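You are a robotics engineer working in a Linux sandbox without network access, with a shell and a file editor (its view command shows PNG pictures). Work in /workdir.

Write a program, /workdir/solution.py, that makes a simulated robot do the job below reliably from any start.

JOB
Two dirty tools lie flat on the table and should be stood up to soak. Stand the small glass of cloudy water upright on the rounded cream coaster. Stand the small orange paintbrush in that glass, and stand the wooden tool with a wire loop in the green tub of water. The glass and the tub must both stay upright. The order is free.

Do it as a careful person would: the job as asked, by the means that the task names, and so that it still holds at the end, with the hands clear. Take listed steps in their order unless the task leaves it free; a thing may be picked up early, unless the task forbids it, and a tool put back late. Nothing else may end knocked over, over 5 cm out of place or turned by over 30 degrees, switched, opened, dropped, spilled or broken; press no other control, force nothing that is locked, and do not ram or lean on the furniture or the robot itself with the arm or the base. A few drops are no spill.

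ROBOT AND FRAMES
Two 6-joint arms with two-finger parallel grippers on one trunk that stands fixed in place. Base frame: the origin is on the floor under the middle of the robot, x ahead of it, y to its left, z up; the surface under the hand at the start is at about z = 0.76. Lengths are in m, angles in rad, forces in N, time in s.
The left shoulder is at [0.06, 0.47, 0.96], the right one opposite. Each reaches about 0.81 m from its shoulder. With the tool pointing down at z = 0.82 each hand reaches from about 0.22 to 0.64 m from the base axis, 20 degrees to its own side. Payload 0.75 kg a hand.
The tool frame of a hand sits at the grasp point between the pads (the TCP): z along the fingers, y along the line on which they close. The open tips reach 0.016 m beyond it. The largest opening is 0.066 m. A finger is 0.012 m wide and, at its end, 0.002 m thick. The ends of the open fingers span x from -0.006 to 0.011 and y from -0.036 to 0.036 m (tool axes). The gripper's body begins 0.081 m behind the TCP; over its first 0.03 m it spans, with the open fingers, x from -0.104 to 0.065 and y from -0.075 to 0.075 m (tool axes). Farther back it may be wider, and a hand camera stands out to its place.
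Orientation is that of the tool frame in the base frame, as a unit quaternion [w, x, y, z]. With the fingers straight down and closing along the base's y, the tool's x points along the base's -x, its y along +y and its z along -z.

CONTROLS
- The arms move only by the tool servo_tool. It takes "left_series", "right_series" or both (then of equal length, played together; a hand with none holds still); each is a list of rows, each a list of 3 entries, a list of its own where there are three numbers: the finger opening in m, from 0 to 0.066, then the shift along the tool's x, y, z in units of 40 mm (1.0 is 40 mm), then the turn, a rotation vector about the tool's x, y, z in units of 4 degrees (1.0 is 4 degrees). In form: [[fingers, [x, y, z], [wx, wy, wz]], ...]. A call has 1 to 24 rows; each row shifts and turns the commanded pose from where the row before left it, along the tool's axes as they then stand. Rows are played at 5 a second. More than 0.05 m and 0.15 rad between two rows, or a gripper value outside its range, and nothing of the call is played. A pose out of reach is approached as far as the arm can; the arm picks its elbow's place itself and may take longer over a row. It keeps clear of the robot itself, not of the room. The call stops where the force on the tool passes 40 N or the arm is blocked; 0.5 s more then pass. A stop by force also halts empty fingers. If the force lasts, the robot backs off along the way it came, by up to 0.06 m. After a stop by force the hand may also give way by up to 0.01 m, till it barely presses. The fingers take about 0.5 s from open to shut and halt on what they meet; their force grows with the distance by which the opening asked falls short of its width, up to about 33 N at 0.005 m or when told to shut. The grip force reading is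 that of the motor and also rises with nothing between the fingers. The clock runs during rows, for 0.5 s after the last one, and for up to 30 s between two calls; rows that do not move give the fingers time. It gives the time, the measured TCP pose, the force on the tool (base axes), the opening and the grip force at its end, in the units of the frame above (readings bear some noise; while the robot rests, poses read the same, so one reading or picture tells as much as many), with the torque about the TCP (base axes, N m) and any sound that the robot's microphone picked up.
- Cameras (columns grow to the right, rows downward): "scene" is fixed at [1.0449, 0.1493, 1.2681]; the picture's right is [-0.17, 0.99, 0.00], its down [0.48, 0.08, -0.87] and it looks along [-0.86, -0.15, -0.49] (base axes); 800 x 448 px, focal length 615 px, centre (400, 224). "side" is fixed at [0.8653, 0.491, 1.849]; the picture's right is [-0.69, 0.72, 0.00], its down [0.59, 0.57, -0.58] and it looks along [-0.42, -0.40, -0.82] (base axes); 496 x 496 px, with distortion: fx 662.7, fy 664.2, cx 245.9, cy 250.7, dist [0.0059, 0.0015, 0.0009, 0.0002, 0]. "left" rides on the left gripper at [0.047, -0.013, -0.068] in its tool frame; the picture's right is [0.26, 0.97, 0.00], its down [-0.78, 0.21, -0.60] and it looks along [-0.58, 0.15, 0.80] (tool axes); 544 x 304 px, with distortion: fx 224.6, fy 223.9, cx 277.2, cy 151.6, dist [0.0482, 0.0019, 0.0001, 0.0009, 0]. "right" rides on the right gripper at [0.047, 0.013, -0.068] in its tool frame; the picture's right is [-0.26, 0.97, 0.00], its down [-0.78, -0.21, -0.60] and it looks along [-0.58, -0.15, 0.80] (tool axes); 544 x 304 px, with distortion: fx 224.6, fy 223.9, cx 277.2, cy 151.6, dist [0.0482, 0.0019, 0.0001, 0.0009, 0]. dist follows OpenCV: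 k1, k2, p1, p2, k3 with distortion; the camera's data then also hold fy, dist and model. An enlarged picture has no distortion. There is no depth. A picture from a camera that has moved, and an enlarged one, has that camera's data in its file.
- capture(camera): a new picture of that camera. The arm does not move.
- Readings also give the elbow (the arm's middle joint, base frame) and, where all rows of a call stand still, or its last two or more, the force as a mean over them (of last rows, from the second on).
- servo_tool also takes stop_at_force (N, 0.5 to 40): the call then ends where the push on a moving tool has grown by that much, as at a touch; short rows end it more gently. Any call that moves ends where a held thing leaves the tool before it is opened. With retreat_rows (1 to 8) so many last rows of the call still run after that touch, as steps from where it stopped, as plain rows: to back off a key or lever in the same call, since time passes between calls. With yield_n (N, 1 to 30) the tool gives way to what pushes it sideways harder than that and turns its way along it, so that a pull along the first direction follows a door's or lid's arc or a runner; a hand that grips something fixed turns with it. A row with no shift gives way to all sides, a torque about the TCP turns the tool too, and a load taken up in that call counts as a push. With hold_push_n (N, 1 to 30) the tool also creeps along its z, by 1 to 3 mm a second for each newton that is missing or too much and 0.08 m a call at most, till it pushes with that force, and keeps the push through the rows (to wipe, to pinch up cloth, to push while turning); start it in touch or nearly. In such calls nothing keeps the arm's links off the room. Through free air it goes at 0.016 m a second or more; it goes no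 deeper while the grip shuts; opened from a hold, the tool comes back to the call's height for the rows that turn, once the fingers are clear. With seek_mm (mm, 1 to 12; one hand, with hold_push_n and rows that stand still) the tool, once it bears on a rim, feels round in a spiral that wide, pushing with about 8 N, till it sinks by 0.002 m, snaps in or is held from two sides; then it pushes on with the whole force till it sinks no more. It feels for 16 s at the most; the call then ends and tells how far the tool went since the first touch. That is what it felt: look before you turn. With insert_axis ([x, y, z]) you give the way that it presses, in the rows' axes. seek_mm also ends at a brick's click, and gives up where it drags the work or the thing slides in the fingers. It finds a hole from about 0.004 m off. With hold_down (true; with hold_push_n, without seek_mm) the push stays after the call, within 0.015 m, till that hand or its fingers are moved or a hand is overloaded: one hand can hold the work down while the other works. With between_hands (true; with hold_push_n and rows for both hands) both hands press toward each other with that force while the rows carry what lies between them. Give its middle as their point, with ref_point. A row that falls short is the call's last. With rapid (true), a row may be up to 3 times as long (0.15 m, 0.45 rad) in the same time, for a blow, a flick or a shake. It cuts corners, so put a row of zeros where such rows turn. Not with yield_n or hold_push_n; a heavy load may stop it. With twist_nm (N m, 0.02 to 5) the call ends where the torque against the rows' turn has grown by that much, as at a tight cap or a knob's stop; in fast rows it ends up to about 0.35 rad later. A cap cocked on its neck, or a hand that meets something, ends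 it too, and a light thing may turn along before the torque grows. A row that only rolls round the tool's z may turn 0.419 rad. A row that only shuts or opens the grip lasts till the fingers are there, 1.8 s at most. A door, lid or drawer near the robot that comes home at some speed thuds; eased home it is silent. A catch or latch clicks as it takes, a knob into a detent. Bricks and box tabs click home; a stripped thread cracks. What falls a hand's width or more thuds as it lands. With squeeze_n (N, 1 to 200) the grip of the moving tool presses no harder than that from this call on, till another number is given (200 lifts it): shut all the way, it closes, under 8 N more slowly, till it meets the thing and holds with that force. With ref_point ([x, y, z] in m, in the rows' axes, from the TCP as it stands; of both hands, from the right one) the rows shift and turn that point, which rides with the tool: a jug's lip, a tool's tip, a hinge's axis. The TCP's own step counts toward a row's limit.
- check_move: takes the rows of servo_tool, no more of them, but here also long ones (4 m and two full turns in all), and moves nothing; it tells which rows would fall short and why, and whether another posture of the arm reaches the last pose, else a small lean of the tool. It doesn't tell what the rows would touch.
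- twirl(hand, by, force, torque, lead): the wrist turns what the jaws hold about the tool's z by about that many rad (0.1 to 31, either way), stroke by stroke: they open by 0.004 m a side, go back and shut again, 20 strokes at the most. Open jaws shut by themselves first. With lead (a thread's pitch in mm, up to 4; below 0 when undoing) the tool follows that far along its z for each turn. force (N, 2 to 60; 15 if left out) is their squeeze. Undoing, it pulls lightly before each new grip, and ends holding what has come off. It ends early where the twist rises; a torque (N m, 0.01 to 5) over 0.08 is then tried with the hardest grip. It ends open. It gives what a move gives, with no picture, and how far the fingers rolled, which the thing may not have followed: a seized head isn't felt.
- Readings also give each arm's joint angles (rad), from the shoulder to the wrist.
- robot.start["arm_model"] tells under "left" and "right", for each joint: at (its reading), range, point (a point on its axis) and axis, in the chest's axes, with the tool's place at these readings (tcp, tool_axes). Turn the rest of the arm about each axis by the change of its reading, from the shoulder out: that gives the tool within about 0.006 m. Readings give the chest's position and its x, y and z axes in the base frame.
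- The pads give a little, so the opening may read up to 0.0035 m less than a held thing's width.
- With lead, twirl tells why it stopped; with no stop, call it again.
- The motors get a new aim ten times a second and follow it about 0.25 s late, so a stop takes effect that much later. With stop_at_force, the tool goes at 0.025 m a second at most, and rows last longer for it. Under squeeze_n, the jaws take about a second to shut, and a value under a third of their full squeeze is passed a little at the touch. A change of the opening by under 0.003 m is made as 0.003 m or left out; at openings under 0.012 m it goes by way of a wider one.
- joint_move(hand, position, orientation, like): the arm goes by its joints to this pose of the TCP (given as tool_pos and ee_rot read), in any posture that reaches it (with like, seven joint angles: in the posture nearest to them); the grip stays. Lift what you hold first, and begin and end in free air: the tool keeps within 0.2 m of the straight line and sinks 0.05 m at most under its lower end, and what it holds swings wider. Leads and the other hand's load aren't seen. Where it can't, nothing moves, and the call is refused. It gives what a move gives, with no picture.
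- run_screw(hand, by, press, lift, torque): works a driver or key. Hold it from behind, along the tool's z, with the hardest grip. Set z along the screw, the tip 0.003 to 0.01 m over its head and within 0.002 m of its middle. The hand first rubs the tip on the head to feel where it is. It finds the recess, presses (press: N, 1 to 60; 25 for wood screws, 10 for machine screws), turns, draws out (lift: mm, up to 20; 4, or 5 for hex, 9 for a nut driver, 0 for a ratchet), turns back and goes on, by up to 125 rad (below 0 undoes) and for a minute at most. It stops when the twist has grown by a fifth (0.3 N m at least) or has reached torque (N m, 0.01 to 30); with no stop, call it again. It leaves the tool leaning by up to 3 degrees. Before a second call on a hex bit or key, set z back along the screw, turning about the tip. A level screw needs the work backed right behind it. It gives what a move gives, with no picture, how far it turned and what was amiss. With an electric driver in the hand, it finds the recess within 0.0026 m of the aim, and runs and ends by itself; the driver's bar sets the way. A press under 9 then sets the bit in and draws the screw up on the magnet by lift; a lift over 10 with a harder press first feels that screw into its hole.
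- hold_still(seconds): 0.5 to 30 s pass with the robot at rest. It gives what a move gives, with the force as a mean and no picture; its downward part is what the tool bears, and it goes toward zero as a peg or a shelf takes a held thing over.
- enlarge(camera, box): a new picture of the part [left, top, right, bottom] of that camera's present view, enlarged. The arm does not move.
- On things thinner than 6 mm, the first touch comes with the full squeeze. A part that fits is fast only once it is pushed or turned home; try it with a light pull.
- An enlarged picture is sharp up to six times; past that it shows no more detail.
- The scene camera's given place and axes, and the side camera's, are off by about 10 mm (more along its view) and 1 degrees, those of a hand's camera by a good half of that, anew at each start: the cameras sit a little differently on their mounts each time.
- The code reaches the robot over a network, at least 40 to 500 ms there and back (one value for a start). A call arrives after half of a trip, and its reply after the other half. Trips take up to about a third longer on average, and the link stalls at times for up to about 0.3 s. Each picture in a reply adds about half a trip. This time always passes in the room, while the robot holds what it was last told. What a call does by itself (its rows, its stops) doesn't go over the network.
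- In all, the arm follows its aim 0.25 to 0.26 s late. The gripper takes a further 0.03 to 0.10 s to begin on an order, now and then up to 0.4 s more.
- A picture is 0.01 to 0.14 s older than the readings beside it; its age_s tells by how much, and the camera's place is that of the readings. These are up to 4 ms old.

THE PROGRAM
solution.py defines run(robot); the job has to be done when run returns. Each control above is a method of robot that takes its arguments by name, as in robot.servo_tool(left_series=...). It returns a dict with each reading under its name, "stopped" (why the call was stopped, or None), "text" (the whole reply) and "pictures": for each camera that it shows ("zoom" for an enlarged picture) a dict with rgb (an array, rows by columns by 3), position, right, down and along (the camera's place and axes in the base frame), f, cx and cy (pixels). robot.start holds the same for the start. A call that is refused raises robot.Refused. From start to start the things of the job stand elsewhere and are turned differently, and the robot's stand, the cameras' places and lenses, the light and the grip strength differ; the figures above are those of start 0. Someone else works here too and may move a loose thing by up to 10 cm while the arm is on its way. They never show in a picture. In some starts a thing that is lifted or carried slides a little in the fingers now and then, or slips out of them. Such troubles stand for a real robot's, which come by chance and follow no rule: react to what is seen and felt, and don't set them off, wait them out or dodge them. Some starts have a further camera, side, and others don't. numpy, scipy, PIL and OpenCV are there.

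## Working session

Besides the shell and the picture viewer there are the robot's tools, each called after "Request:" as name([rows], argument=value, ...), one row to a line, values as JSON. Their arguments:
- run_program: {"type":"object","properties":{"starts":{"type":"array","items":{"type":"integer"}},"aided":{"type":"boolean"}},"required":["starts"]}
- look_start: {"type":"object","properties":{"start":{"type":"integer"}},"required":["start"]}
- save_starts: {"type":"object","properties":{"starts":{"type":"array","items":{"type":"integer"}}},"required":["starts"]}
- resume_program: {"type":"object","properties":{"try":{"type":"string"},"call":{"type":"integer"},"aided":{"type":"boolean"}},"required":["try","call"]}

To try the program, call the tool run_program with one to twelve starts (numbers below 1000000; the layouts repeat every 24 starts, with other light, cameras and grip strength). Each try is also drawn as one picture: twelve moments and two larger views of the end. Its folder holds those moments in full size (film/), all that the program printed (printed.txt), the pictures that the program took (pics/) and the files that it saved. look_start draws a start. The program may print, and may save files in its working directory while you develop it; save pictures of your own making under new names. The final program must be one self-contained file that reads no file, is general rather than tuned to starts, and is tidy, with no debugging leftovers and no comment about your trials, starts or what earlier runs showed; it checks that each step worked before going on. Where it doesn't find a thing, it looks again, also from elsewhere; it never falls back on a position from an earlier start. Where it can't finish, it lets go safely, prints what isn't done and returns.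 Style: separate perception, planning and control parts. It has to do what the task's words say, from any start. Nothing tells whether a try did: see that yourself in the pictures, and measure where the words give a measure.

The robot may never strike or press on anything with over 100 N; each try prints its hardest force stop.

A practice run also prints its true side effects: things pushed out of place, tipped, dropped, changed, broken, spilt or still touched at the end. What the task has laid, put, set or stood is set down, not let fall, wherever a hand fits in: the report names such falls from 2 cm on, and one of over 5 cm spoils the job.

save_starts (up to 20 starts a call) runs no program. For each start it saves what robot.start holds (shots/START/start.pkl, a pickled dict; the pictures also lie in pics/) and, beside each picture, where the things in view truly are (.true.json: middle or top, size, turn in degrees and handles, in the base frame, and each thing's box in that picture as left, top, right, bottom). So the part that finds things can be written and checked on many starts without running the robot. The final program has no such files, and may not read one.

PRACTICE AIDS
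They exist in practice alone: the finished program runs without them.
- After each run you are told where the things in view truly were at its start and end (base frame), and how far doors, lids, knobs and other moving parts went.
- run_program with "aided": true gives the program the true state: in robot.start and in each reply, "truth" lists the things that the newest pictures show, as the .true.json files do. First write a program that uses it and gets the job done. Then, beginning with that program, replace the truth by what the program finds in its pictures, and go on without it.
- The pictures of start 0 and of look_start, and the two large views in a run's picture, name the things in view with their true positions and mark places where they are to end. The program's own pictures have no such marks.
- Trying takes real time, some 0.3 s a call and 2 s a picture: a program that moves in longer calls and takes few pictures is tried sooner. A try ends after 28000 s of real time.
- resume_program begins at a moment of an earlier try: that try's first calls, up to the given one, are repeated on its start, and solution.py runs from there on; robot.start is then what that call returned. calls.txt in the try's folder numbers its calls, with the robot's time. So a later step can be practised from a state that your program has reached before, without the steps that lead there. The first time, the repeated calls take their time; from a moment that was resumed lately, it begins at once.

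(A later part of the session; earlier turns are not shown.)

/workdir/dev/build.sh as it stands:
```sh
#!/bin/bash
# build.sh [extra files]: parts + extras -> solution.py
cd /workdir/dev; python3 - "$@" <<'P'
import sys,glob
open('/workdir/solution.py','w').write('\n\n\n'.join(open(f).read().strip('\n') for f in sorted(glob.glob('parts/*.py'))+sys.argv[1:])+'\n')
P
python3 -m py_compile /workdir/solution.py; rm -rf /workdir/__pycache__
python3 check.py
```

Request:
run_program(starts=[157,158,159,160,161,162,163,164,165,166], aided=true)

```text
start 157: the program ran to its end; ended at 407 s after 433 calls; force stops 0; side effects: none; picture: runs/022_start157/film.png
truly, at the start (base frame, m): small glass middle [0.493, -0.026, 0.785], turned 134.0 degrees; round clay coaster middle [0.316, 0.063, 0.764], turned -4.0 degrees; small paintbrush middle [0.475, -0.177, 0.762], turned -45.0 degrees; wire loop tool middle [0.366, -0.044, 0.766], turned -150.0 degrees; clay reclaim tub middle [0.543, 0.098, 0.793], turned -140.0 degrees; clear plastic film middle [0.338, 0.251, 0.773], its own corners [[0.254, 0.321, 0.76], [0.241, 0.201, 0.76], [0.422, 0.181, 0.76], [0.436, 0.298, 0.76]], 99% lying open; clear parts tray middle [0.336, 0.245, 0.769], turned -90.0 degrees; instruction leaflet middle [0.327, 0.239, 0.76], its own corners [[0.238, 0.297, 0.76], [0.258, 0.159, 0.76], [0.416, 0.182, 0.76], [0.396, 0.32, 0.76]], 100% lying open; lid middle [0.622, 0.259, 0.88], turned -96.0 degrees; vitamin bottle middle [0.622, 0.259, 0.823], turned -96.0 degrees; used paper towel middle [0.294, 0.447, 0.765], its own corners [[0.246, 0.478, 0.763], [0.291, 0.39, 0.765], [0.342, 0.416, 0.763], [0.297, 0.504, 0.764]], 100% lying open; clay mould tube middle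 [0.471, 0.445, 0.784], turned -90.0 degrees; used paper towel middle [0.284, 0.471, 0.77], its own corners [[0.239, 0.533, 0.769], [0.302, 0.395, 0.768], [0.329, 0.409, 0.771], [0.266, 0.547, 0.771]], 90% lying open
truly, at the end (base frame, m): small glass middle [0.314, 0.065, 0.793], turned 134.0 degrees; round clay coaster middle [0.316, 0.063, 0.764], turned -4.0 degrees; small paintbrush middle [0.31, 0.074, 0.81], turned -56.0 degrees; wire loop tool middle [0.561, 0.105, 0.813], turned -168.0 degrees; clay reclaim tub middle [0.543, 0.098, 0.793], turned -140.0 degrees; wheel speed dial middle [0.362, 0.531, 0.799], turned to 0.0 degrees (shut 0.0, open 180.0); used paper towel middle [0.294, 0.447, 0.765], its own corners [[0.246, 0.478, 0.763], [0.291, 0.39, 0.765], [0.342, 0.416, 0.763], [0.297, 0.504, 0.764]], 100% lying open; wheel head middle [0.358, 0.596, 0.841], turned -90.0 degrees; used paper towel middle [0.284, 0.471, 0.77], its own corners [[0.239, 0.533, 0.769], [0.302, 0.395, 0.768], [0.329, 0.409, 0.771], [0.266, 0.547, 0.771]], 90% lying open; cardboard box middle [0.376, 0.536, 0.801], turned -71.0 degrees; clear plastic film middle [0.338, 0.251, 0.773], its own corners [[0.254, 0.321, 0.76], [0.241, 0.201, 0.76], [0.422, 0.181, 0.76], [0.436, 0.298, 0.76]], 99% lying open; clay mould tube middle [0.471, 0.445, 0.784], turned -90.0 degrees; splash pan middle [0.358, 0.596, 0.827], turned -79.0 degrees; vase shaping guide middle [0.316, 0.517, 0.767], turned -90.0 degrees; clear parts tray middle [0.336, 0.245, 0.769], turned -90.0 degrees; bowl shaping guide middle [0.331, 0.532, 0.767], turned -90.0 degrees
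truly, parts that move: wheel speed dial turns from 0 (shut) to 180 (open) degrees: 0 at the start, 0 to 0 on the way, 0 at the end; wheel spindle turns from 0 (shut) to 360 (open) degrees: -0 at the start, -0 to -0 on the way, -0 at the end
Trying again: the paintbrush is not where it was.

start 158: the program ran to its end; ended at 551 s after 574 calls; force stops 0; side effects: none; picture: runs/022_start158/film.png
truly, at the start (base frame, m): small glass middle [0.544, -0.002, 0.785], turned -2.0 degrees; round clay coaster middle [0.308, 0.146, 0.764], turned 154.0 degrees; small paintbrush middle [0.526, -0.121, 0.762], turned 34.0 degrees; wire loop tool middle [0.291, -0.072, 0.766], turned 155.0 degrees; clay reclaim tub middle [0.482, 0.166, 0.793], turned -24.0 degrees; clear plastic film middle [0.338, 0.301, 0.773], its own corners [[0.254, 0.371, 0.76], [0.241, 0.251, 0.76], [0.422, 0.231, 0.76], [0.436, 0.348, 0.76]], 99% lying open; clear parts tray middle [0.336, 0.295, 0.769], turned -90.0 degrees; instruction leaflet middle [0.327, 0.289, 0.76], its own corners [[0.238, 0.347, 0.76], [0.258, 0.209, 0.76], [0.416, 0.232, 0.76], [0.396, 0.37, 0.76]], 100% lying open; lid middle [0.622, 0.309, 0.88], turned -96.0 degrees; vitamin bottle middle [0.622, 0.309, 0.823], turned -96.0 degrees
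truly, at the end (base frame, m): small glass middle [0.312, 0.143, 0.793], turned 47.0 degrees; round clay coaster middle [0.308, 0.146, 0.764], turned 154.0 degrees; small paintbrush middle [0.319, 0.151, 0.81], turned -137.0 degrees; wire loop tool middle [0.495, 0.181, 0.813], turned -131.0 degrees; clay reclaim tub middle [0.483, 0.167, 0.793], turned -23.0 degrees; clear plastic film middle [0.338, 0.301, 0.773], its own corners [[0.254, 0.371, 0.76], [0.241, 0.251, 0.76], [0.422, 0.231, 0.76], [0.436, 0.348, 0.76]], 99% lying open; clear parts tray middle [0.336, 0.295, 0.769], turned -90.0 degrees; instruction leaflet middle [0.327, 0.289, 0.76], its own corners [[0.238, 0.347, 0.76], [0.258, 0.209, 0.76], [0.416, 0.232, 0.76], [0.396, 0.37, 0.76]], 100% lying open; used paper towel middle [0.294, 0.497, 0.765], its own corners [[0.246, 0.528, 0.763], [0.291, 0.44, 0.765], [0.342, 0.466, 0.763], [0.297, 0.554, 0.764]], 100% lying open; used paper towel middle [0.284, 0.521, 0.77], its own corners [[0.239, 0.583, 0.769], [0.302, 0.445, 0.768], [0.329, 0.459, 0.771], [0.266, 0.597, 0.771]], 90% lying open; wheel speed dial middle [0.362, 0.581, 0.799], turned to 0.0 degrees (shut 0.0, open 180.0); lid middle [0.622, 0.309, 0.88], turned -96.0 degrees; cardboard box middle [0.376, 0.586, 0.801], turned -71.0 degrees; wheel head middle [0.358, 0.646, 0.841], turned -90.0 degrees; vase shaping guide middle [0.316, 0.567, 0.767], turned -90.0 degrees; bowl shaping guide middle [0.331, 0.582, 0.767], turned -90.0 degrees
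truly, parts that move: wheel speed dial turns from 0 (shut) to 180 (open) degrees: 0 at the start, 0 to 0 on the way, 0 at the end; tea light carton lid turns from 0 (shut) to 170 (open) degrees: -0 at the start, -0 to -0 on the way, -0 at the end
Trying again: the paintbrush is not where it was.
Trying again: the right arm stopped: stopped in row 5 (right hand): the held thing left the tool; the commanded pose is now the measured one.
Trying again: the right arm stopped: stopped in row 5 (right hand): the held thing left the tool; the commanded pose is now the measured one.

start 159: the program ran to its end; ended at 506 s after 393 calls; force stops 0; side effects: none; picture: runs/022_start159/film.png
truly, at the start (base frame, m): small glass middle [0.53, 0.002, 0.785], turned -121.0 degrees; round clay coaster middle [0.297, -0.087, 0.764], turned 25.0 degrees; small paintbrush middle [0.593, -0.126, 0.762], turned 28.0 degrees; wire loop tool middle [0.454, -0.149, 0.766], turned -9.0 degrees; clay reclaim tub middle [0.563, 0.171, 0.793], turned 84.0 degrees; clear plastic film middle [0.388, 0.201, 0.773], its own corners [[0.304, 0.271, 0.76], [0.291, 0.151, 0.76], [0.472, 0.131, 0.76], [0.486, 0.248, 0.76]], 99% lying open; clear parts tray middle [0.386, 0.195, 0.769], turned -90.0 degrees; instruction leaflet middle [0.377, 0.189, 0.76], its own corners [[0.288, 0.247, 0.76], [0.308, 0.109, 0.76], [0.466, 0.132, 0.76], [0.446, 0.27, 0.76]], 100% lying open; lid middle [0.672, 0.209, 0.88], turned -96.0 degrees; used paper towel middle [0.344, 0.397, 0.765], its own corners [[0.296, 0.428, 0.763], [0.341, 0.34, 0.765], [0.392, 0.366, 0.763], [0.347, 0.454, 0.764]], 100% lying open; vitamin bottle middle [0.672, 0.209, 0.823], turned -96.0 degrees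; used paper towel middle [0.334, 0.421, 0.77], its own corners [[0.289, 0.483, 0.769], [0.352, 0.345, 0.768], [0.379, 0.359, 0.771], [0.316, 0.497, 0.771]], 90% lying open
truly, at the end (base frame, m): small glass middle [0.298, -0.086, 0.793], turned -150.0 degrees; round clay coaster middle [0.297, -0.087, 0.764], turned 25.0 degrees; small paintbrush middle [0.288, -0.082, 0.81], turned -18.0 degrees; wire loop tool middle [0.56, 0.152, 0.813], turned 86.0 degrees; clay reclaim tub middle [0.563, 0.171, 0.793], turned 84.0 degrees; wheel head middle [0.408, 0.546, 0.841], turned -90.0 degrees; wheel speed dial middle [0.412, 0.481, 0.799], turned to 0.0 degrees (shut 0.0, open 180.0); used paper towel middle [0.334, 0.421, 0.77], its own corners [[0.289, 0.483, 0.769], [0.352, 0.345, 0.768], [0.379, 0.359, 0.771], [0.316, 0.497, 0.771]], 90% lying open; splash pan middle [0.408, 0.546, 0.827], turned -79.0 degrees; used paper towel middle [0.344, 0.397, 0.765], its own corners [[0.296, 0.428, 0.763], [0.341, 0.34, 0.765], [0.392, 0.366, 0.763], [0.347, 0.454, 0.764]], 100% lying open; cardboard box middle [0.426, 0.486, 0.801], turned -71.0 degrees; vase shaping guide middle [0.366, 0.467, 0.767], turned -90.0 degrees; bowl shaping guide middle [0.381, 0.482, 0.767], turned -90.0 degrees; mini pottery wheel middle [0.408, 0.546, 0.796], turned -79.0 degrees; smeared foil scrap middle [0.291, 0.529, 0.764], its own corners [[0.269, 0.557, 0.763], [0.275, 0.497, 0.763], [0.313, 0.501, 0.763], [0.307, 0.561, 0.763]], 100% lying open; clay comb middle [0.34, 0.544, 0.764], turned -90.0 degrees
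truly, parts that move: wheel speed dial turns from 0 (shut) to 180 (open) degrees: 0 at the start, 0 to 0 on the way, 0 at the end; wheel spindle turns from 0 (shut) to 360 (open) degrees: -0 at the start, -0 to -0 on the way, -0 at the end

start 160: the program ran to its end; ended at 308 s after 309 calls; force stops 0; side effects: none; picture: runs/022_start160/film.png
truly, at the start (base frame, m): small glass middle [0.556, 0.051, 0.785], turned 86.0 degrees; round clay coaster middle [0.345, -0.04, 0.764], turned 39.0 degrees; small paintbrush middle [0.43, -0.002, 0.762], turned 79.0 degrees; wire loop tool middle [0.233, 0.003, 0.766], turned 117.0 degrees; clay reclaim tub middle [0.497, 0.156, 0.793], turned -68.0 degrees; clear plastic film middle [0.338, 0.251, 0.773], its own corners [[0.254, 0.321, 0.76], [0.241, 0.201, 0.76], [0.422, 0.181, 0.76], [0.436, 0.298, 0.76]], 99% lying open; clear parts tray middle [0.336, 0.245, 0.769], turned -90.0 degrees; instruction leaflet middle [0.327, 0.239, 0.76], its own corners [[0.238, 0.297, 0.76], [0.258, 0.159, 0.76], [0.416, 0.182, 0.76], [0.396, 0.32, 0.76]], 100% lying open; lid middle [0.622, 0.259, 0.88], turned -96.0 degrees; vitamin bottle middle [0.622, 0.259, 0.823], turned -96.0 degrees; clay mould tube middle [0.471, 0.445, 0.784], turned -90.0 degrees; used paper towel middle [0.294, 0.447, 0.765], its own corners [[0.246, 0.477, 0.763], [0.292, 0.39, 0.765], [0.342, 0.416, 0.763], [0.297, 0.504, 0.764]], 100% lying open; used paper towel middle [0.285, 0.471, 0.77], its own corners [[0.24, 0.533, 0.769], [0.302, 0.395, 0.768], [0.329, 0.409, 0.771], [0.267, 0.547, 0.771]], 90% lying open; clay press middle [0.488, 0.471, 0.788], turned -71.0 degrees; wheel speed dial middle [0.362, 0.531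, 0.799], turned to 0.0 degrees (shut 0.0, open 180.0); torn foil strip middle [0.544, 0.512, 0.832], turned -90.0 degrees
truly, at the end (base frame, m): small glass middle [0.346, -0.04, 0.793], turned 85.0 degrees; round clay coaster middle [0.345, -0.04, 0.764], turned 39.0 degrees; small paintbrush middle [0.34, -0.032, 0.81], turned -47.0 degrees; wire loop tool middle [0.495, 0.137, 0.813], turned 85.0 degrees; clay reclaim tub middle [0.497, 0.156, 0.793], turned -68.0 degrees; wheel speed dial middle [0.362, 0.531, 0.799], turned to 0.0 degrees (shut 0.0, open 180.0); wheel head middle [0.358, 0.596, 0.841], turned -90.0 degrees; used paper towel middle [0.294, 0.447, 0.765], its own corners [[0.246, 0.477, 0.763], [0.292, 0.39, 0.765], [0.342, 0.416, 0.763], [0.297, 0.504, 0.764]], 100% lying open; used paper towel middle [0.285, 0.471, 0.77], its own corners [[0.24, 0.533, 0.769], [0.302, 0.395, 0.768], [0.329, 0.409, 0.771], [0.267, 0.547, 0.771]], 90% lying open; cardboard box middle [0.376, 0.536, 0.801], turned -71.0 degrees; clear plastic film middle [0.338, 0.251, 0.773], its own corners [[0.254, 0.321, 0.76], [0.241, 0.201, 0.76], [0.422, 0.181, 0.76], [0.436, 0.298, 0.76]], 99% lying open; splash pan middle [0.358, 0.596, 0.827], turned -79.0 degrees; clay mould tube middle [0.471, 0.445, 0.784], turned -90.0 degrees; vase shaping guide middle [0.316, 0.517, 0.767], turned -90.0 degrees; clear parts tray middle [0.336, 0.245, 0.769], turned -90.0 degrees; bowl shaping guide middle [0.331, 0.531, 0.767], turned -90.0 degrees
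truly, parts that move: wheel speed dial turns from 0 (shut) to 180 (open) degrees: 0 at the start, 0 to 0 on the way, 0 at the end

start 161: the program ran to its end; ended at 379 s after 381 calls; force stops 0; side effects: none; picture: runs/022_start161/film.png
truly, at the start (base frame, m): small glass middle [0.622, -0.121, 0.785], turned -141.0 degrees; round clay coaster middle [0.329, -0.055, 0.764], turned -112.0 degrees; small paintbrush middle [0.517, -0.132, 0.762], turned -115.0 degrees; wire loop tool middle [0.514, -0.261, 0.766], turned -86.0 degrees; clay reclaim tub middle [0.557, 0.116, 0.793], turned 65.0 degrees; clear plastic film middle [0.388, 0.101, 0.773], its own corners [[0.304, 0.171, 0.76], [0.291, 0.051, 0.76], [0.472, 0.031, 0.76], [0.486, 0.148, 0.76]], 99% lying open; clear parts tray middle [0.386, 0.095, 0.769], turned -90.0 degrees; instruction leaflet middle [0.377, 0.089, 0.76], its own corners [[0.288, 0.147, 0.76], [0.308, 0.009, 0.76], [0.466, 0.032, 0.76], [0.446, 0.17, 0.76]], 100% lying open; used paper towel middle [0.344, 0.297, 0.765], its own corners [[0.296, 0.327, 0.763], [0.342, 0.24, 0.765], [0.392, 0.266, 0.763], [0.347, 0.354, 0.764]], 100% lying open; used paper towel middle [0.335, 0.321, 0.77], its own corners [[0.29, 0.383, 0.769], [0.352, 0.245, 0.768], [0.379, 0.259, 0.771], [0.317, 0.397, 0.771]], 90% lying open; lid middle [0.672, 0.109, 0.88], turned -96.0 degrees; wheel speed dial middle [0.412, 0.381, 0.799], turned to 0.0 degrees (shut 0.0, open 180.0); vase shaping guide middle [0.366, 0.367, 0.767], turned -90.0 degrees; cardboard box middle [0.426, 0.386, 0.801], turned -71.0 degrees; bowl shaping guide middle [0.381, 0.381, 0.767], turned -90.0 degrees; vitamin bottle middle [0.672, 0.109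, 0.823], turned -96.0 degrees
truly, at the end (base frame, m): small glass middle [0.332, -0.053, 0.793], turned -156.0 degrees; round clay coaster middle [0.329, -0.055, 0.764], turned -112.0 degrees; small paintbrush middle [0.327, -0.044, 0.81], turned -59.0 degrees; wire loop tool middle [0.578, 0.117, 0.815], turned 176.0 degrees; clay reclaim tub middle [0.557, 0.116, 0.793], turned 65.0 degrees; wheel head middle [0.408, 0.446, 0.841], turned -90.0 degrees; splash pan middle [0.408, 0.446, 0.827], turned -79.0 degrees; wheel speed dial middle [0.412, 0.381, 0.799], turned to 0.0 degrees (shut 0.0, open 180.0); mini pottery wheel middle [0.408, 0.446, 0.796], turned -79.0 degrees; cardboard box middle [0.426, 0.386, 0.801], turned -71.0 degrees; used paper towel middle [0.335, 0.321, 0.77], its own corners [[0.29, 0.383, 0.769], [0.352, 0.245, 0.768], [0.379, 0.259, 0.771], [0.317, 0.397, 0.771]], 90% lying open; vase shaping guide middle [0.366, 0.367, 0.767], turned -90.0 degrees; bowl shaping guide middle [0.381, 0.381, 0.767], turned -90.0 degrees; clay comb middle [0.34, 0.444, 0.764], turned -90.0 degrees; smeared foil scrap middle [0.291, 0.429, 0.764], its own corners [[0.269, 0.457, 0.763], [0.275, 0.397, 0.763], [0.313, 0.401, 0.763], [0.307, 0.461, 0.763]], 100% lying open; used paper towel middle [0.344, 0.297, 0.765], its own corners [[0.296, 0.327, 0.763], [0.342, 0.24, 0.765], [0.392, 0.266, 0.763], [0.347, 0.354, 0.764]], 100% lying open
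truly, parts that move: wheel speed dial turns from 0 (shut) to 180 (open) degrees: 0 at the start, 0 to 0 on the way, 0 at the end; wheel spindle turns from 0 (shut) to 360 (open) degrees: -0 at the start, -0 to -0 on the way, -0 at the end

start 162: the program ran to its end; ended at 494 s after 377 calls; force stops 0; side effects: none; picture: runs/022_start162/film.png
truly, at the start (base frame, m): small glass middle [0.406, 0.049, 0.785], turned -42.0 degrees; round clay coaster middle [0.303, 0.032, 0.764], turned 85.0 degrees; small paintbrush middle [0.525, 0.023, 0.762], turned -151.0 degrees; wire loop tool middle [0.279, -0.045, 0.766], turned 169.0 degrees; clay reclaim tub middle [0.502, 0.168, 0.793], turned 132.0 degrees; clear plastic film middle [0.338, 0.251, 0.773], its own corners [[0.254, 0.321, 0.76], [0.241, 0.201, 0.76], [0.422, 0.181, 0.76], [0.436, 0.298, 0.76]], 99% lying open; clear parts tray middle [0.336, 0.245, 0.769], turned -90.0 degrees; instruction leaflet middle [0.327, 0.239, 0.76], its own corners [[0.238, 0.297, 0.76], [0.258, 0.159, 0.76], [0.416, 0.182, 0.76], [0.396, 0.32, 0.76]], 100% lying open; lid middle [0.622, 0.259, 0.88], turned -96.0 degrees; vitamin bottle middle [0.622, 0.259, 0.823], turned -96.0 degrees; clay mould tube middle [0.471, 0.445, 0.784], turned -90.0 degrees; used paper towel middle [0.294, 0.447, 0.765], its own corners [[0.246, 0.478, 0.763], [0.291, 0.39, 0.765], [0.342, 0.416, 0.763], [0.297, 0.504, 0.764]], 100% lying open; used paper towel middle [0.284, 0.471, 0.77], its own corners [[0.239, 0.533, 0.769], [0.302, 0.395, 0.768], [0.329, 0.409, 0.771], [0.266, 0.547, 0.771]], 90% lying open; wheel speed dial middle [0.362, 0.531, 0.799], turned to 0.0 degrees (shut 0.0, open 180.0);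 torn foil strip middle [0.544, 0.512, 0.832], turned -90.0 degrees; clay press middle [0.488, 0.471, 0.788], turned -71.0 degrees
truly, at the end (base frame, m): small glass middle [0.305, 0.031, 0.793], turned -42.0 degrees; round clay coaster middle [0.303, 0.032, 0.764], turned 86.0 degrees; small paintbrush middle [0.313, 0.037, 0.81], turned -145.0 degrees; wire loop tool middle [0.52, 0.173, 0.813], turned -165.0 degrees; clay reclaim tub middle [0.502, 0.168, 0.793], turned 132.0 degrees; wheel speed dial middle [0.362, 0.531, 0.799], turned to 0.0 degrees (shut 0.0, open 180.0); wheel head middle [0.358, 0.596, 0.841], turned -90.0 degrees; used paper towel middle [0.294, 0.447, 0.765], its own corners [[0.246, 0.478, 0.763], [0.291, 0.39, 0.765], [0.342, 0.416, 0.763], [0.297, 0.504, 0.764]], 100% lying open; used paper towel middle [0.284, 0.471, 0.77], its own corners [[0.239, 0.533, 0.769], [0.302, 0.395, 0.768], [0.329, 0.409, 0.771], [0.266, 0.547, 0.771]], 90% lying open; wheel spindle middle [0.358, 0.596, 0.832], turned to -0.0 degrees (shut 0.0, open 360.0); cardboard box middle [0.376, 0.536, 0.801], turned -71.0 degrees; splash pan middle [0.358, 0.596, 0.827], turned -79.0 degrees; clear plastic film middle [0.338, 0.251, 0.773], its own corners [[0.254, 0.321, 0.76], [0.241, 0.201, 0.76], [0.422, 0.181, 0.76], [0.436, 0.298, 0.76]], 99% lying open; clay mould tube middle [0.471, 0.445, 0.784], turned -90.0 degrees; vase shaping guide middle [0.316, 0.517, 0.767], turned -90.0 degrees; clear parts tray middle [0.336, 0.245, 0.769], turned -90.0 degrees
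truly, parts that move: wheel speed dial turns from 0 (shut) to 180 (open) degrees: 0 at the start, 0 to 0 on the way, 0 at the end; wheel spindle turns from 0 (shut) to 360 (open) degrees: -0 at the start, -0 to -0 on the way, -0 at the end

start 163: the program ran to its end; ended at 385 s after 317 calls; force stops 0; side effects: none; picture: runs/022_start163/film.png
truly, at the start (base frame, m): small glass middle [0.443, 0.037, 0.785], turned 108.0 degrees; round clay coaster middle [0.34, 0.073, 0.764], turned 72.0 degrees; small paintbrush middle [0.498, -0.111, 0.762], turned 35.0 degrees; wire loop tool middle [0.366, -0.127, 0.766], turned -68.0 degrees; clay reclaim tub middle [0.551, 0.129, 0.793], turned 128.0 degrees; clear plastic film middle [0.338, 0.251, 0.773], its own corners [[0.254, 0.321, 0.76], [0.241, 0.201, 0.76], [0.422, 0.181, 0.76], [0.436, 0.298, 0.76]], 99% lying open; clear parts tray middle [0.336, 0.245, 0.769], turned -90.0 degrees; instruction leaflet middle [0.327, 0.239, 0.76], its own corners [[0.238, 0.297, 0.76], [0.258, 0.159, 0.76], [0.416, 0.182, 0.76], [0.396, 0.32, 0.76]], 100% lying open; lid middle [0.622, 0.259, 0.88], turned -96.0 degrees; used paper towel middle [0.294, 0.447, 0.765], its own corners [[0.246, 0.478, 0.763], [0.291, 0.39, 0.765], [0.342, 0.416, 0.763], [0.297, 0.504, 0.764]], 100% lying open; vitamin bottle middle [0.622, 0.259, 0.823], turned -96.0 degrees; used paper towel middle [0.284, 0.471, 0.77], its own corners [[0.239, 0.533, 0.769], [0.302, 0.395, 0.768], [0.329, 0.409, 0.771], [0.266, 0.547, 0.771]], 90% lying open; clay mould tube middle [0.471, 0.445, 0.784], turned -90.0 degrees
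truly, at the end (base frame, m): small glass middle [0.34, 0.07, 0.793], turned 108.0 degrees; round clay coaster middle [0.34, 0.073, 0.764], turned 72.0 degrees; small paintbrush middle [0.336, 0.079, 0.81], turned -62.0 degrees; wire loop tool middle [0.568, 0.138, 0.813], turned -159.0 degrees; clay reclaim tub middle [0.551, 0.129, 0.793], turned 128.0 degrees; wheel speed dial middle [0.362, 0.531, 0.799], turned to 0.0 degrees (shut 0.0, open 180.0); used paper towel middle [0.294, 0.447, 0.765], its own corners [[0.246, 0.478, 0.763], [0.291, 0.39, 0.765], [0.342, 0.416, 0.763], [0.297, 0.504, 0.764]], 100% lying open; wheel head middle [0.358, 0.596, 0.841], turned -90.0 degrees; used paper towel middle [0.284, 0.471, 0.77], its own corners [[0.239, 0.533, 0.769], [0.302, 0.395, 0.768], [0.329, 0.409, 0.771], [0.266, 0.547, 0.771]], 90% lying open; clear plastic film middle [0.338, 0.251, 0.773], its own corners [[0.254, 0.321, 0.76], [0.241, 0.201, 0.76], [0.422, 0.181, 0.76], [0.436, 0.298, 0.76]], 99% lying open; cardboard box middle [0.376, 0.536, 0.801], turned -71.0 degrees; clay mould tube middle [0.471, 0.445, 0.784], turned -90.0 degrees; splash pan middle [0.358, 0.596, 0.827], turned -79.0 degrees; clear parts tray middle [0.336, 0.245, 0.769], turned -90.0 degrees; vase shaping guide middle [0.316, 0.517, 0.767], turned -90.0 degrees; bowl shaping guide middle [0.331, 0.532, 0.767], turned -90.0 degrees
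truly, parts that move: wheel speed dial turns from 0 (shut) to 180 (open) degrees: 0 at the start, 0 to 0 on the way, 0 at the end; tea light carton lid turns from 0 (shut) to 170 (open) degrees: -0 at the start, -0 to -0 on the way, -0 at the end

start 164: the program ran to its end; ended at 414 s after 373 calls; force stops 0; side effects: none; picture: runs/022_start164/film.png
truly, at the start (base frame, m): small glass middle [0.35, 0.091, 0.785], turned -22.0 degrees; round clay coaster middle [0.249, 0.062, 0.764], turned 42.0 degrees; small paintbrush middle [0.533, -0.068, 0.762], turned 179.0 degrees; wire loop tool middle [0.405, -0.107, 0.766], turned -19.0 degrees; clay reclaim tub middle [0.493, 0.085, 0.793], turned 165.0 degrees; clear plastic film middle [0.338, 0.301, 0.773], its own corners [[0.254, 0.371, 0.76], [0.241, 0.251, 0.76], [0.422, 0.231, 0.76], [0.436, 0.348, 0.76]], 99% lying open; clear parts tray middle [0.336, 0.295, 0.769], turned -90.0 degrees; instruction leaflet middle [0.327, 0.289, 0.76], its own corners [[0.238, 0.347, 0.76], [0.258, 0.209, 0.76], [0.416, 0.232, 0.76], [0.396, 0.37, 0.76]], 100% lying open
truly, at the end (base frame, m): small glass middle [0.25, 0.058, 0.793], turned -21.0 degrees; round clay coaster middle [0.249, 0.062, 0.764], turned 42.0 degrees; small paintbrush middle [0.242, 0.053, 0.81], turned 31.0 degrees; wire loop tool middle [0.5, 0.065, 0.814], turned 106.0 degrees; clay reclaim tub middle [0.494, 0.085, 0.793], turned 164.0 degrees; clear plastic film middle [0.338, 0.301, 0.773], its own corners [[0.254, 0.371, 0.76], [0.241, 0.251, 0.76], [0.422, 0.231, 0.76], [0.436, 0.348, 0.76]], 99% lying open; clear parts tray middle [0.336, 0.295, 0.769], turned -90.0 degrees; instruction leaflet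 middle [0.327, 0.289, 0.76], its own corners [[0.238, 0.347, 0.76], [0.258, 0.209, 0.76], [0.416, 0.232, 0.76], [0.396, 0.37, 0.76]], 100% lying open; used paper towel middle [0.294, 0.497, 0.765], its own corners [[0.246, 0.527, 0.763], [0.292, 0.44, 0.765], [0.342, 0.466, 0.763], [0.297, 0.554, 0.764]], 100% lying open; used paper towel middle [0.285, 0.521, 0.77], its own corners [[0.24, 0.583, 0.769], [0.302, 0.445, 0.768], [0.329, 0.459, 0.771], [0.267, 0.597, 0.771]], 90% lying open; wheel speed dial middle [0.362, 0.581, 0.799], turned to 0.0 degrees (shut 0.0, open 180.0); cardboard box middle [0.376, 0.586, 0.801], turned -71.0 degrees; wheel head middle [0.358, 0.646, 0.841], turned -90.0 degrees; vase shaping guide middle [0.316, 0.567, 0.767], turned -90.0 degrees; lid middle [0.622, 0.309, 0.88], turned -96.0 degrees; bowl shaping guide middle [0.331, 0.581, 0.767], turned -90.0 degrees
truly, parts that move: wheel speed dial turns from 0 (shut) to 180 (open) degrees: 0 at the start, 0 to 0 on the way, 0 at the end; tea light carton lid turns from 0 (shut) to 170 (open) degrees: -0 at the start, -0 to -0 on the way, -0 at the end

start 165: the program ran to its end; ended at 614 s after 448 calls; force stops 0; side effects: none; picture: runs/022_start165/film.png
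truly, at the start (base frame, m): small glass middle [0.567, -0.096, 0.785], turned -133.0 degrees; round clay coaster middle [0.306, 0.066, 0.764], turned 93.0 degrees; small paintbrush middle [0.436, -0.059, 0.762], turned 50.0 degrees; wire loop tool middle [0.338, -0.173, 0.766], turned 129.0 degrees; clay reclaim tub middle [0.552, 0.15, 0.793], turned 120.0 degrees; clear plastic film middle [0.388, 0.201, 0.773], its own corners [[0.304, 0.271, 0.76], [0.291, 0.151, 0.76], [0.472, 0.131, 0.76], [0.486, 0.248, 0.76]], 99% lying open; clear parts tray middle [0.386, 0.195, 0.769], turned -90.0 degrees; instruction leaflet middle [0.377, 0.189, 0.76], its own corners [[0.288, 0.247, 0.76], [0.308, 0.109, 0.76], [0.466, 0.132, 0.76], [0.446, 0.27, 0.76]], 100% lying open; lid middle [0.672, 0.209, 0.88], turned -96.0 degrees; used paper towel middle [0.344, 0.397, 0.765], its own corners [[0.296, 0.428, 0.763], [0.341, 0.34, 0.765], [0.392, 0.366, 0.763], [0.347, 0.454, 0.764]], 100% lying open; vitamin bottle middle [0.672, 0.209, 0.823], turned -96.0 degrees; used paper towel middle [0.334, 0.421, 0.77], its own corners [[0.289, 0.483, 0.769], [0.352, 0.345, 0.768], [0.379, 0.359, 0.771], [0.316, 0.497, 0.771]], 90% lying open; clay mould tube middle [0.521, 0.395, 0.784], turned -90.0 degrees; vase shaping guide middle [0.366, 0.467, 0.767], turned -90.0 degrees; wheel speed dial middle [0.412, 0.481, 0.799], turned to 0.0 degrees (shut 0.0, open 180.0)
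truly, at the end (base frame, m): small glass middle [0.308, 0.064, 0.793], turned -132.0 degrees; round clay coaster middle [0.306, 0.066, 0.764], turned 93.0 degrees; small paintbrush middle [0.303, 0.073, 0.81], turned -64.0 degrees; wire loop tool middle [0.567, 0.136, 0.815], turned 136.0 degrees; clay reclaim tub middle [0.552, 0.15, 0.793], turned 120.0 degrees; wheel head middle [0.408, 0.546, 0.841], turned -90.0 degrees; wheel speed dial middle [0.412, 0.481, 0.799], turned to 0.0 degrees (shut 0.0, open 180.0); used paper towel middle [0.334, 0.421, 0.77], its own corners [[0.289, 0.483, 0.769], [0.352, 0.345, 0.768], [0.379, 0.359, 0.771], [0.316, 0.497, 0.771]], 90% lying open; splash pan middle [0.408, 0.546, 0.827], turned -79.0 degrees; used paper towel middle [0.344, 0.397, 0.765], its own corners [[0.296, 0.428, 0.763], [0.341, 0.34, 0.765], [0.392, 0.366, 0.763], [0.347, 0.454, 0.764]], 100% lying open; cardboard box middle [0.426, 0.486, 0.801], turned -71.0 degrees; vase shaping guide middle [0.366, 0.467, 0.767], turned -90.0 degrees; bowl shaping guide middle [0.381, 0.482, 0.767], turned -90.0 degrees; mini pottery wheel middle [0.408, 0.546, 0.796], turned -79.0 degrees; clay mould tube middle [0.521, 0.395, 0.784], turned -90.0 degrees; clear plastic film middle [0.388, 0.201, 0.773], its own corners [[0.304, 0.271, 0.76], [0.291, 0.151, 0.76], [0.472, 0.131, 0.76], [0.486, 0.248, 0.76]], 99% lying open
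truly, parts that move: wheel speed dial turns from 0 (shut) to 180 (open) degrees: 0 at the start, 0 to 0 on the way, 0 at the end
Trying again: the paintbrush is not where it was.

start 166: the program ran to its end; ended at 366 s after 377 calls; force stops 0; side effects: none; picture: runs/022_start166/film.png
truly, at the start (base frame, m): small glass middle [0.588, 0.046, 0.785], turned -90.0 degrees; round clay coaster middle [0.25, -0.044, 0.764], turned -165.0 degrees; small paintbrush middle [0.465, -0.051, 0.762], turned -22.0 degrees; wire loop tool middle [0.343, -0.116, 0.766], turned 99.0 degrees; clay reclaim tub middle [0.493, 0.099, 0.793], turned -58.0 degrees; clear plastic film middle [0.338, 0.251, 0.773], its own corners [[0.254, 0.321, 0.76], [0.241, 0.201, 0.76], [0.422, 0.181, 0.76], [0.436, 0.298, 0.76]], 99% lying open; clear parts tray middle [0.336, 0.245, 0.769], turned -90.0 degrees; instruction leaflet middle [0.327, 0.239, 0.76], its own corners [[0.238, 0.297, 0.76], [0.258, 0.159, 0.76], [0.416, 0.182, 0.76], [0.396, 0.32, 0.76]], 100% lying open; lid middle [0.622, 0.259, 0.88], turned -96.0 degrees
truly, at the end (base frame, m): small glass middle [0.253, -0.045, 0.793], turned -135.0 degrees; round clay coaster middle [0.25, -0.044, 0.764], turned -165.0 degrees; small paintbrush middle [0.244, -0.04, 0.81], turned -27.0 degrees; wire loop tool middle [0.488, 0.081, 0.813], turned 79.0 degrees; clay reclaim tub middle [0.493, 0.099, 0.793], turned -58.0 degrees; wheel speed dial middle [0.362, 0.531, 0.799], turned to 0.0 degrees (shut 0.0, open 180.0); wheel head middle [0.358, 0.596, 0.841], turned -90.0 degrees; used paper towel middle [0.294, 0.447, 0.765], its own corners [[0.246, 0.477, 0.763], [0.292, 0.39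, 0.765], [0.342, 0.416, 0.763], [0.297, 0.504, 0.764]], 100% lying open; used paper towel middle [0.285, 0.471, 0.77], its own corners [[0.24, 0.533, 0.769], [0.302, 0.395, 0.768], [0.329, 0.409, 0.771], [0.267, 0.547, 0.771]], 90% lying open; cardboard box middle [0.376, 0.536, 0.801], turned -71.0 degrees; clear plastic film middle [0.338, 0.251, 0.773], its own corners [[0.254, 0.321, 0.76], [0.241, 0.201, 0.76], [0.422, 0.181, 0.76], [0.436, 0.298, 0.76]], 99% lying open; splash pan middle [0.358, 0.596, 0.827], turned -79.0 degrees; vase shaping guide middle [0.316, 0.517, 0.767], turned -90.0 degrees; clear parts tray middle [0.336, 0.245, 0.769], turned -90.0 degrees; bowl shaping guide middle [0.331, 0.531, 0.767], turned -90.0 degrees; instruction leaflet middle [0.327, 0.239, 0.76], its own corners [[0.238, 0.297, 0.76], [0.258, 0.159, 0.76], [0.416, 0.182, 0.76], [0.396, 0.32, 0.76]], 100% lying open
truly, parts that move: wheel speed dial turns from 0 (shut) to 180 (open) degrees: 0 at the start, 0 to 0 on the way, 0 at the end; wheel spindle turns from 0 (shut) to 360 (open) degrees: -0 at the start, -0 to -0 on the way, -0 at the end; tea light carton lid turns from 0 (shut) to 170 (open) degrees: -0 at the start, -0 to -0 on the way, -0 at the end
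```

```bash
cd /workdir/dev; python3 an.py 022; grep -h "lower\|touched" /workdir/runs/022_*/notes.txt | grep -c . ; grep -H "False" /workdir/runs/022_*/notes.txt | cut -c15-120
```

```text
022_start157  gr pr pr wr~ wl
     121 L7 hand glass cert 2.33 shift [8.7 -0.1 6.8] 1.77 err [0.5 -0.2 0.8] 1.32
     178 paintbrush [57. 59. 0.]
     183 LET_GO the paintbrush is not where it was
022_start158  gl pr pr wl pr~ pr~ pl
     174 paintbrush [-16. 19. 0.]
     175 paintbrush [-44. 55. 0.]
     179 LET_GO the paintbrush is not where it was
     250 LET_GO the right arm stopped: stopped in row 5 (right hand):
     399 LET_GO the right arm stopped: stopped in row 5 (right hand):
022_start159  gr pr wr~ wl
     179 wire loop tool [-78. -14. -1.]
     214 L22 hand paint cert 4.92 shift [-0.7 0.6 -2.1] 6.50 err [1.8 -1.2 -0.9] 9.90
022_start160  gl wl pr
     214 L22 hand wire cert 2.55 shift [-11.3 0.5 -1.] 4.43 err [2.5 -11.2 10.6] 5.17
022_start161  gr pr wr~ wl
     356 L43 hand wire cert 2.20 shift [-19.4 0.8 -5.6] 1.37 err [12. 5.6 17.1] 1.45
022_start162  gl wl pr~ pl
022_start163  gl wl pr
022_start164  gl wl pr~ pl
022_start165  gr pr pr wr~ wl
     179 paintbrush [6. 78. 0.]
     184 LET_GO the paintbrush is not where it was
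022_start166  gl pr wr~ wl
124
```

```bash
cd /workdir/dev; ./build.sh; cd /workdir; wc solution.py; grep -n "truth\|open(\|pickle\|REC\b\|start[0-9]\|print(" solution.py; grep -n "#" solution.py | grep -v "=====" | cut -c1-150; md5sum solution.py
```

```text
 1631  9130 79599 solution.py
1399:            print(f"Giving up: {setback}.")
1401:            print(f"Not done: the {kind.name} was not seen standing on or in the {GOALS[kind].name}.")
1409:            print(f"Trying again: {setback}.")
31:# Geometry
143:        # One posture throughout: the elbow bent and up, the wrist never straight or flipped.
191:# The things and the robot's own shape
201:    grips: tuple = ()       # where along the axis it may be held
202:    floor: float = 0.0      # a vessel's inner floor over its foot
263:# Parts of a hand, each between two cross-sections (z, x from, x to, y from, y to).
296:# Perception: pictures, and calibration on the speckle of the table top
299:MIN_DETAIL = 250    # pixels per metre at which the speckle still shows
370:        self.told = told_pose(tiles[-1])    # the camera's pose by the readings: x right, y down, z along
371:        self.pose = self.told               # its true pose, as far as known
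374:        self.clear = self.filled            # the pixels that the robot itself doesn't cover
375:        self.detail = self.lens[0, 0] / depth    # pixels per metre at what it was aimed at
556:# Perception: what each pixel looks like
598:    # Glare cuts the red channel off first.
610:# Perception: finding the things
613:EXPECTED_CERTAINTY = 0.6    # enough where a thing is expected to be; elsewhere it takes 1
625:    least: float = 0.0      # the contrast, if any, without which a fit doesn't count
630:    heart: float            # where along the axis the first cue's material is centred
631:    covers: tuple           # things that may hide this one or pass for it
790:        # It takes less to believe that a thing is still as it was.
810:# Perception: the scene as a whole
912:# Planning
914:# A placing is (x, y, z, azimuth, lean): where a thing's base is, and how far its
915:# axis leans from upright toward the azimuth. A hold is a Thing in the tool frame.
925:# Out of the way, with the camera on the table.
948:        # A lying tool is pinched with the fingertips on the table, the better the more upright they stand.
1019:    LEAST_MARGIN = 0.02     # to the joints' limits
1164:        # Stances next to the two ends may be as tight as the ends themselves.
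1207:# Control
1213:    # How far a joint's aim must lead it to move it toward larger or smaller angles.
1372:# The job
1378:    # Between them, these show all of the table from many sides and turn every joint.
1414:    # ----- knowing where things are
1483:    # ----- deciding
1502:    # ----- moving
1577:            # The glass stops short for a look: had it slid down in the jaws, it would sweep the coaster away.
1583:                # A coaster that shows nowhere else is hidden under the glass.
b10458629ecf29700069139a434011d7  solution.py
```

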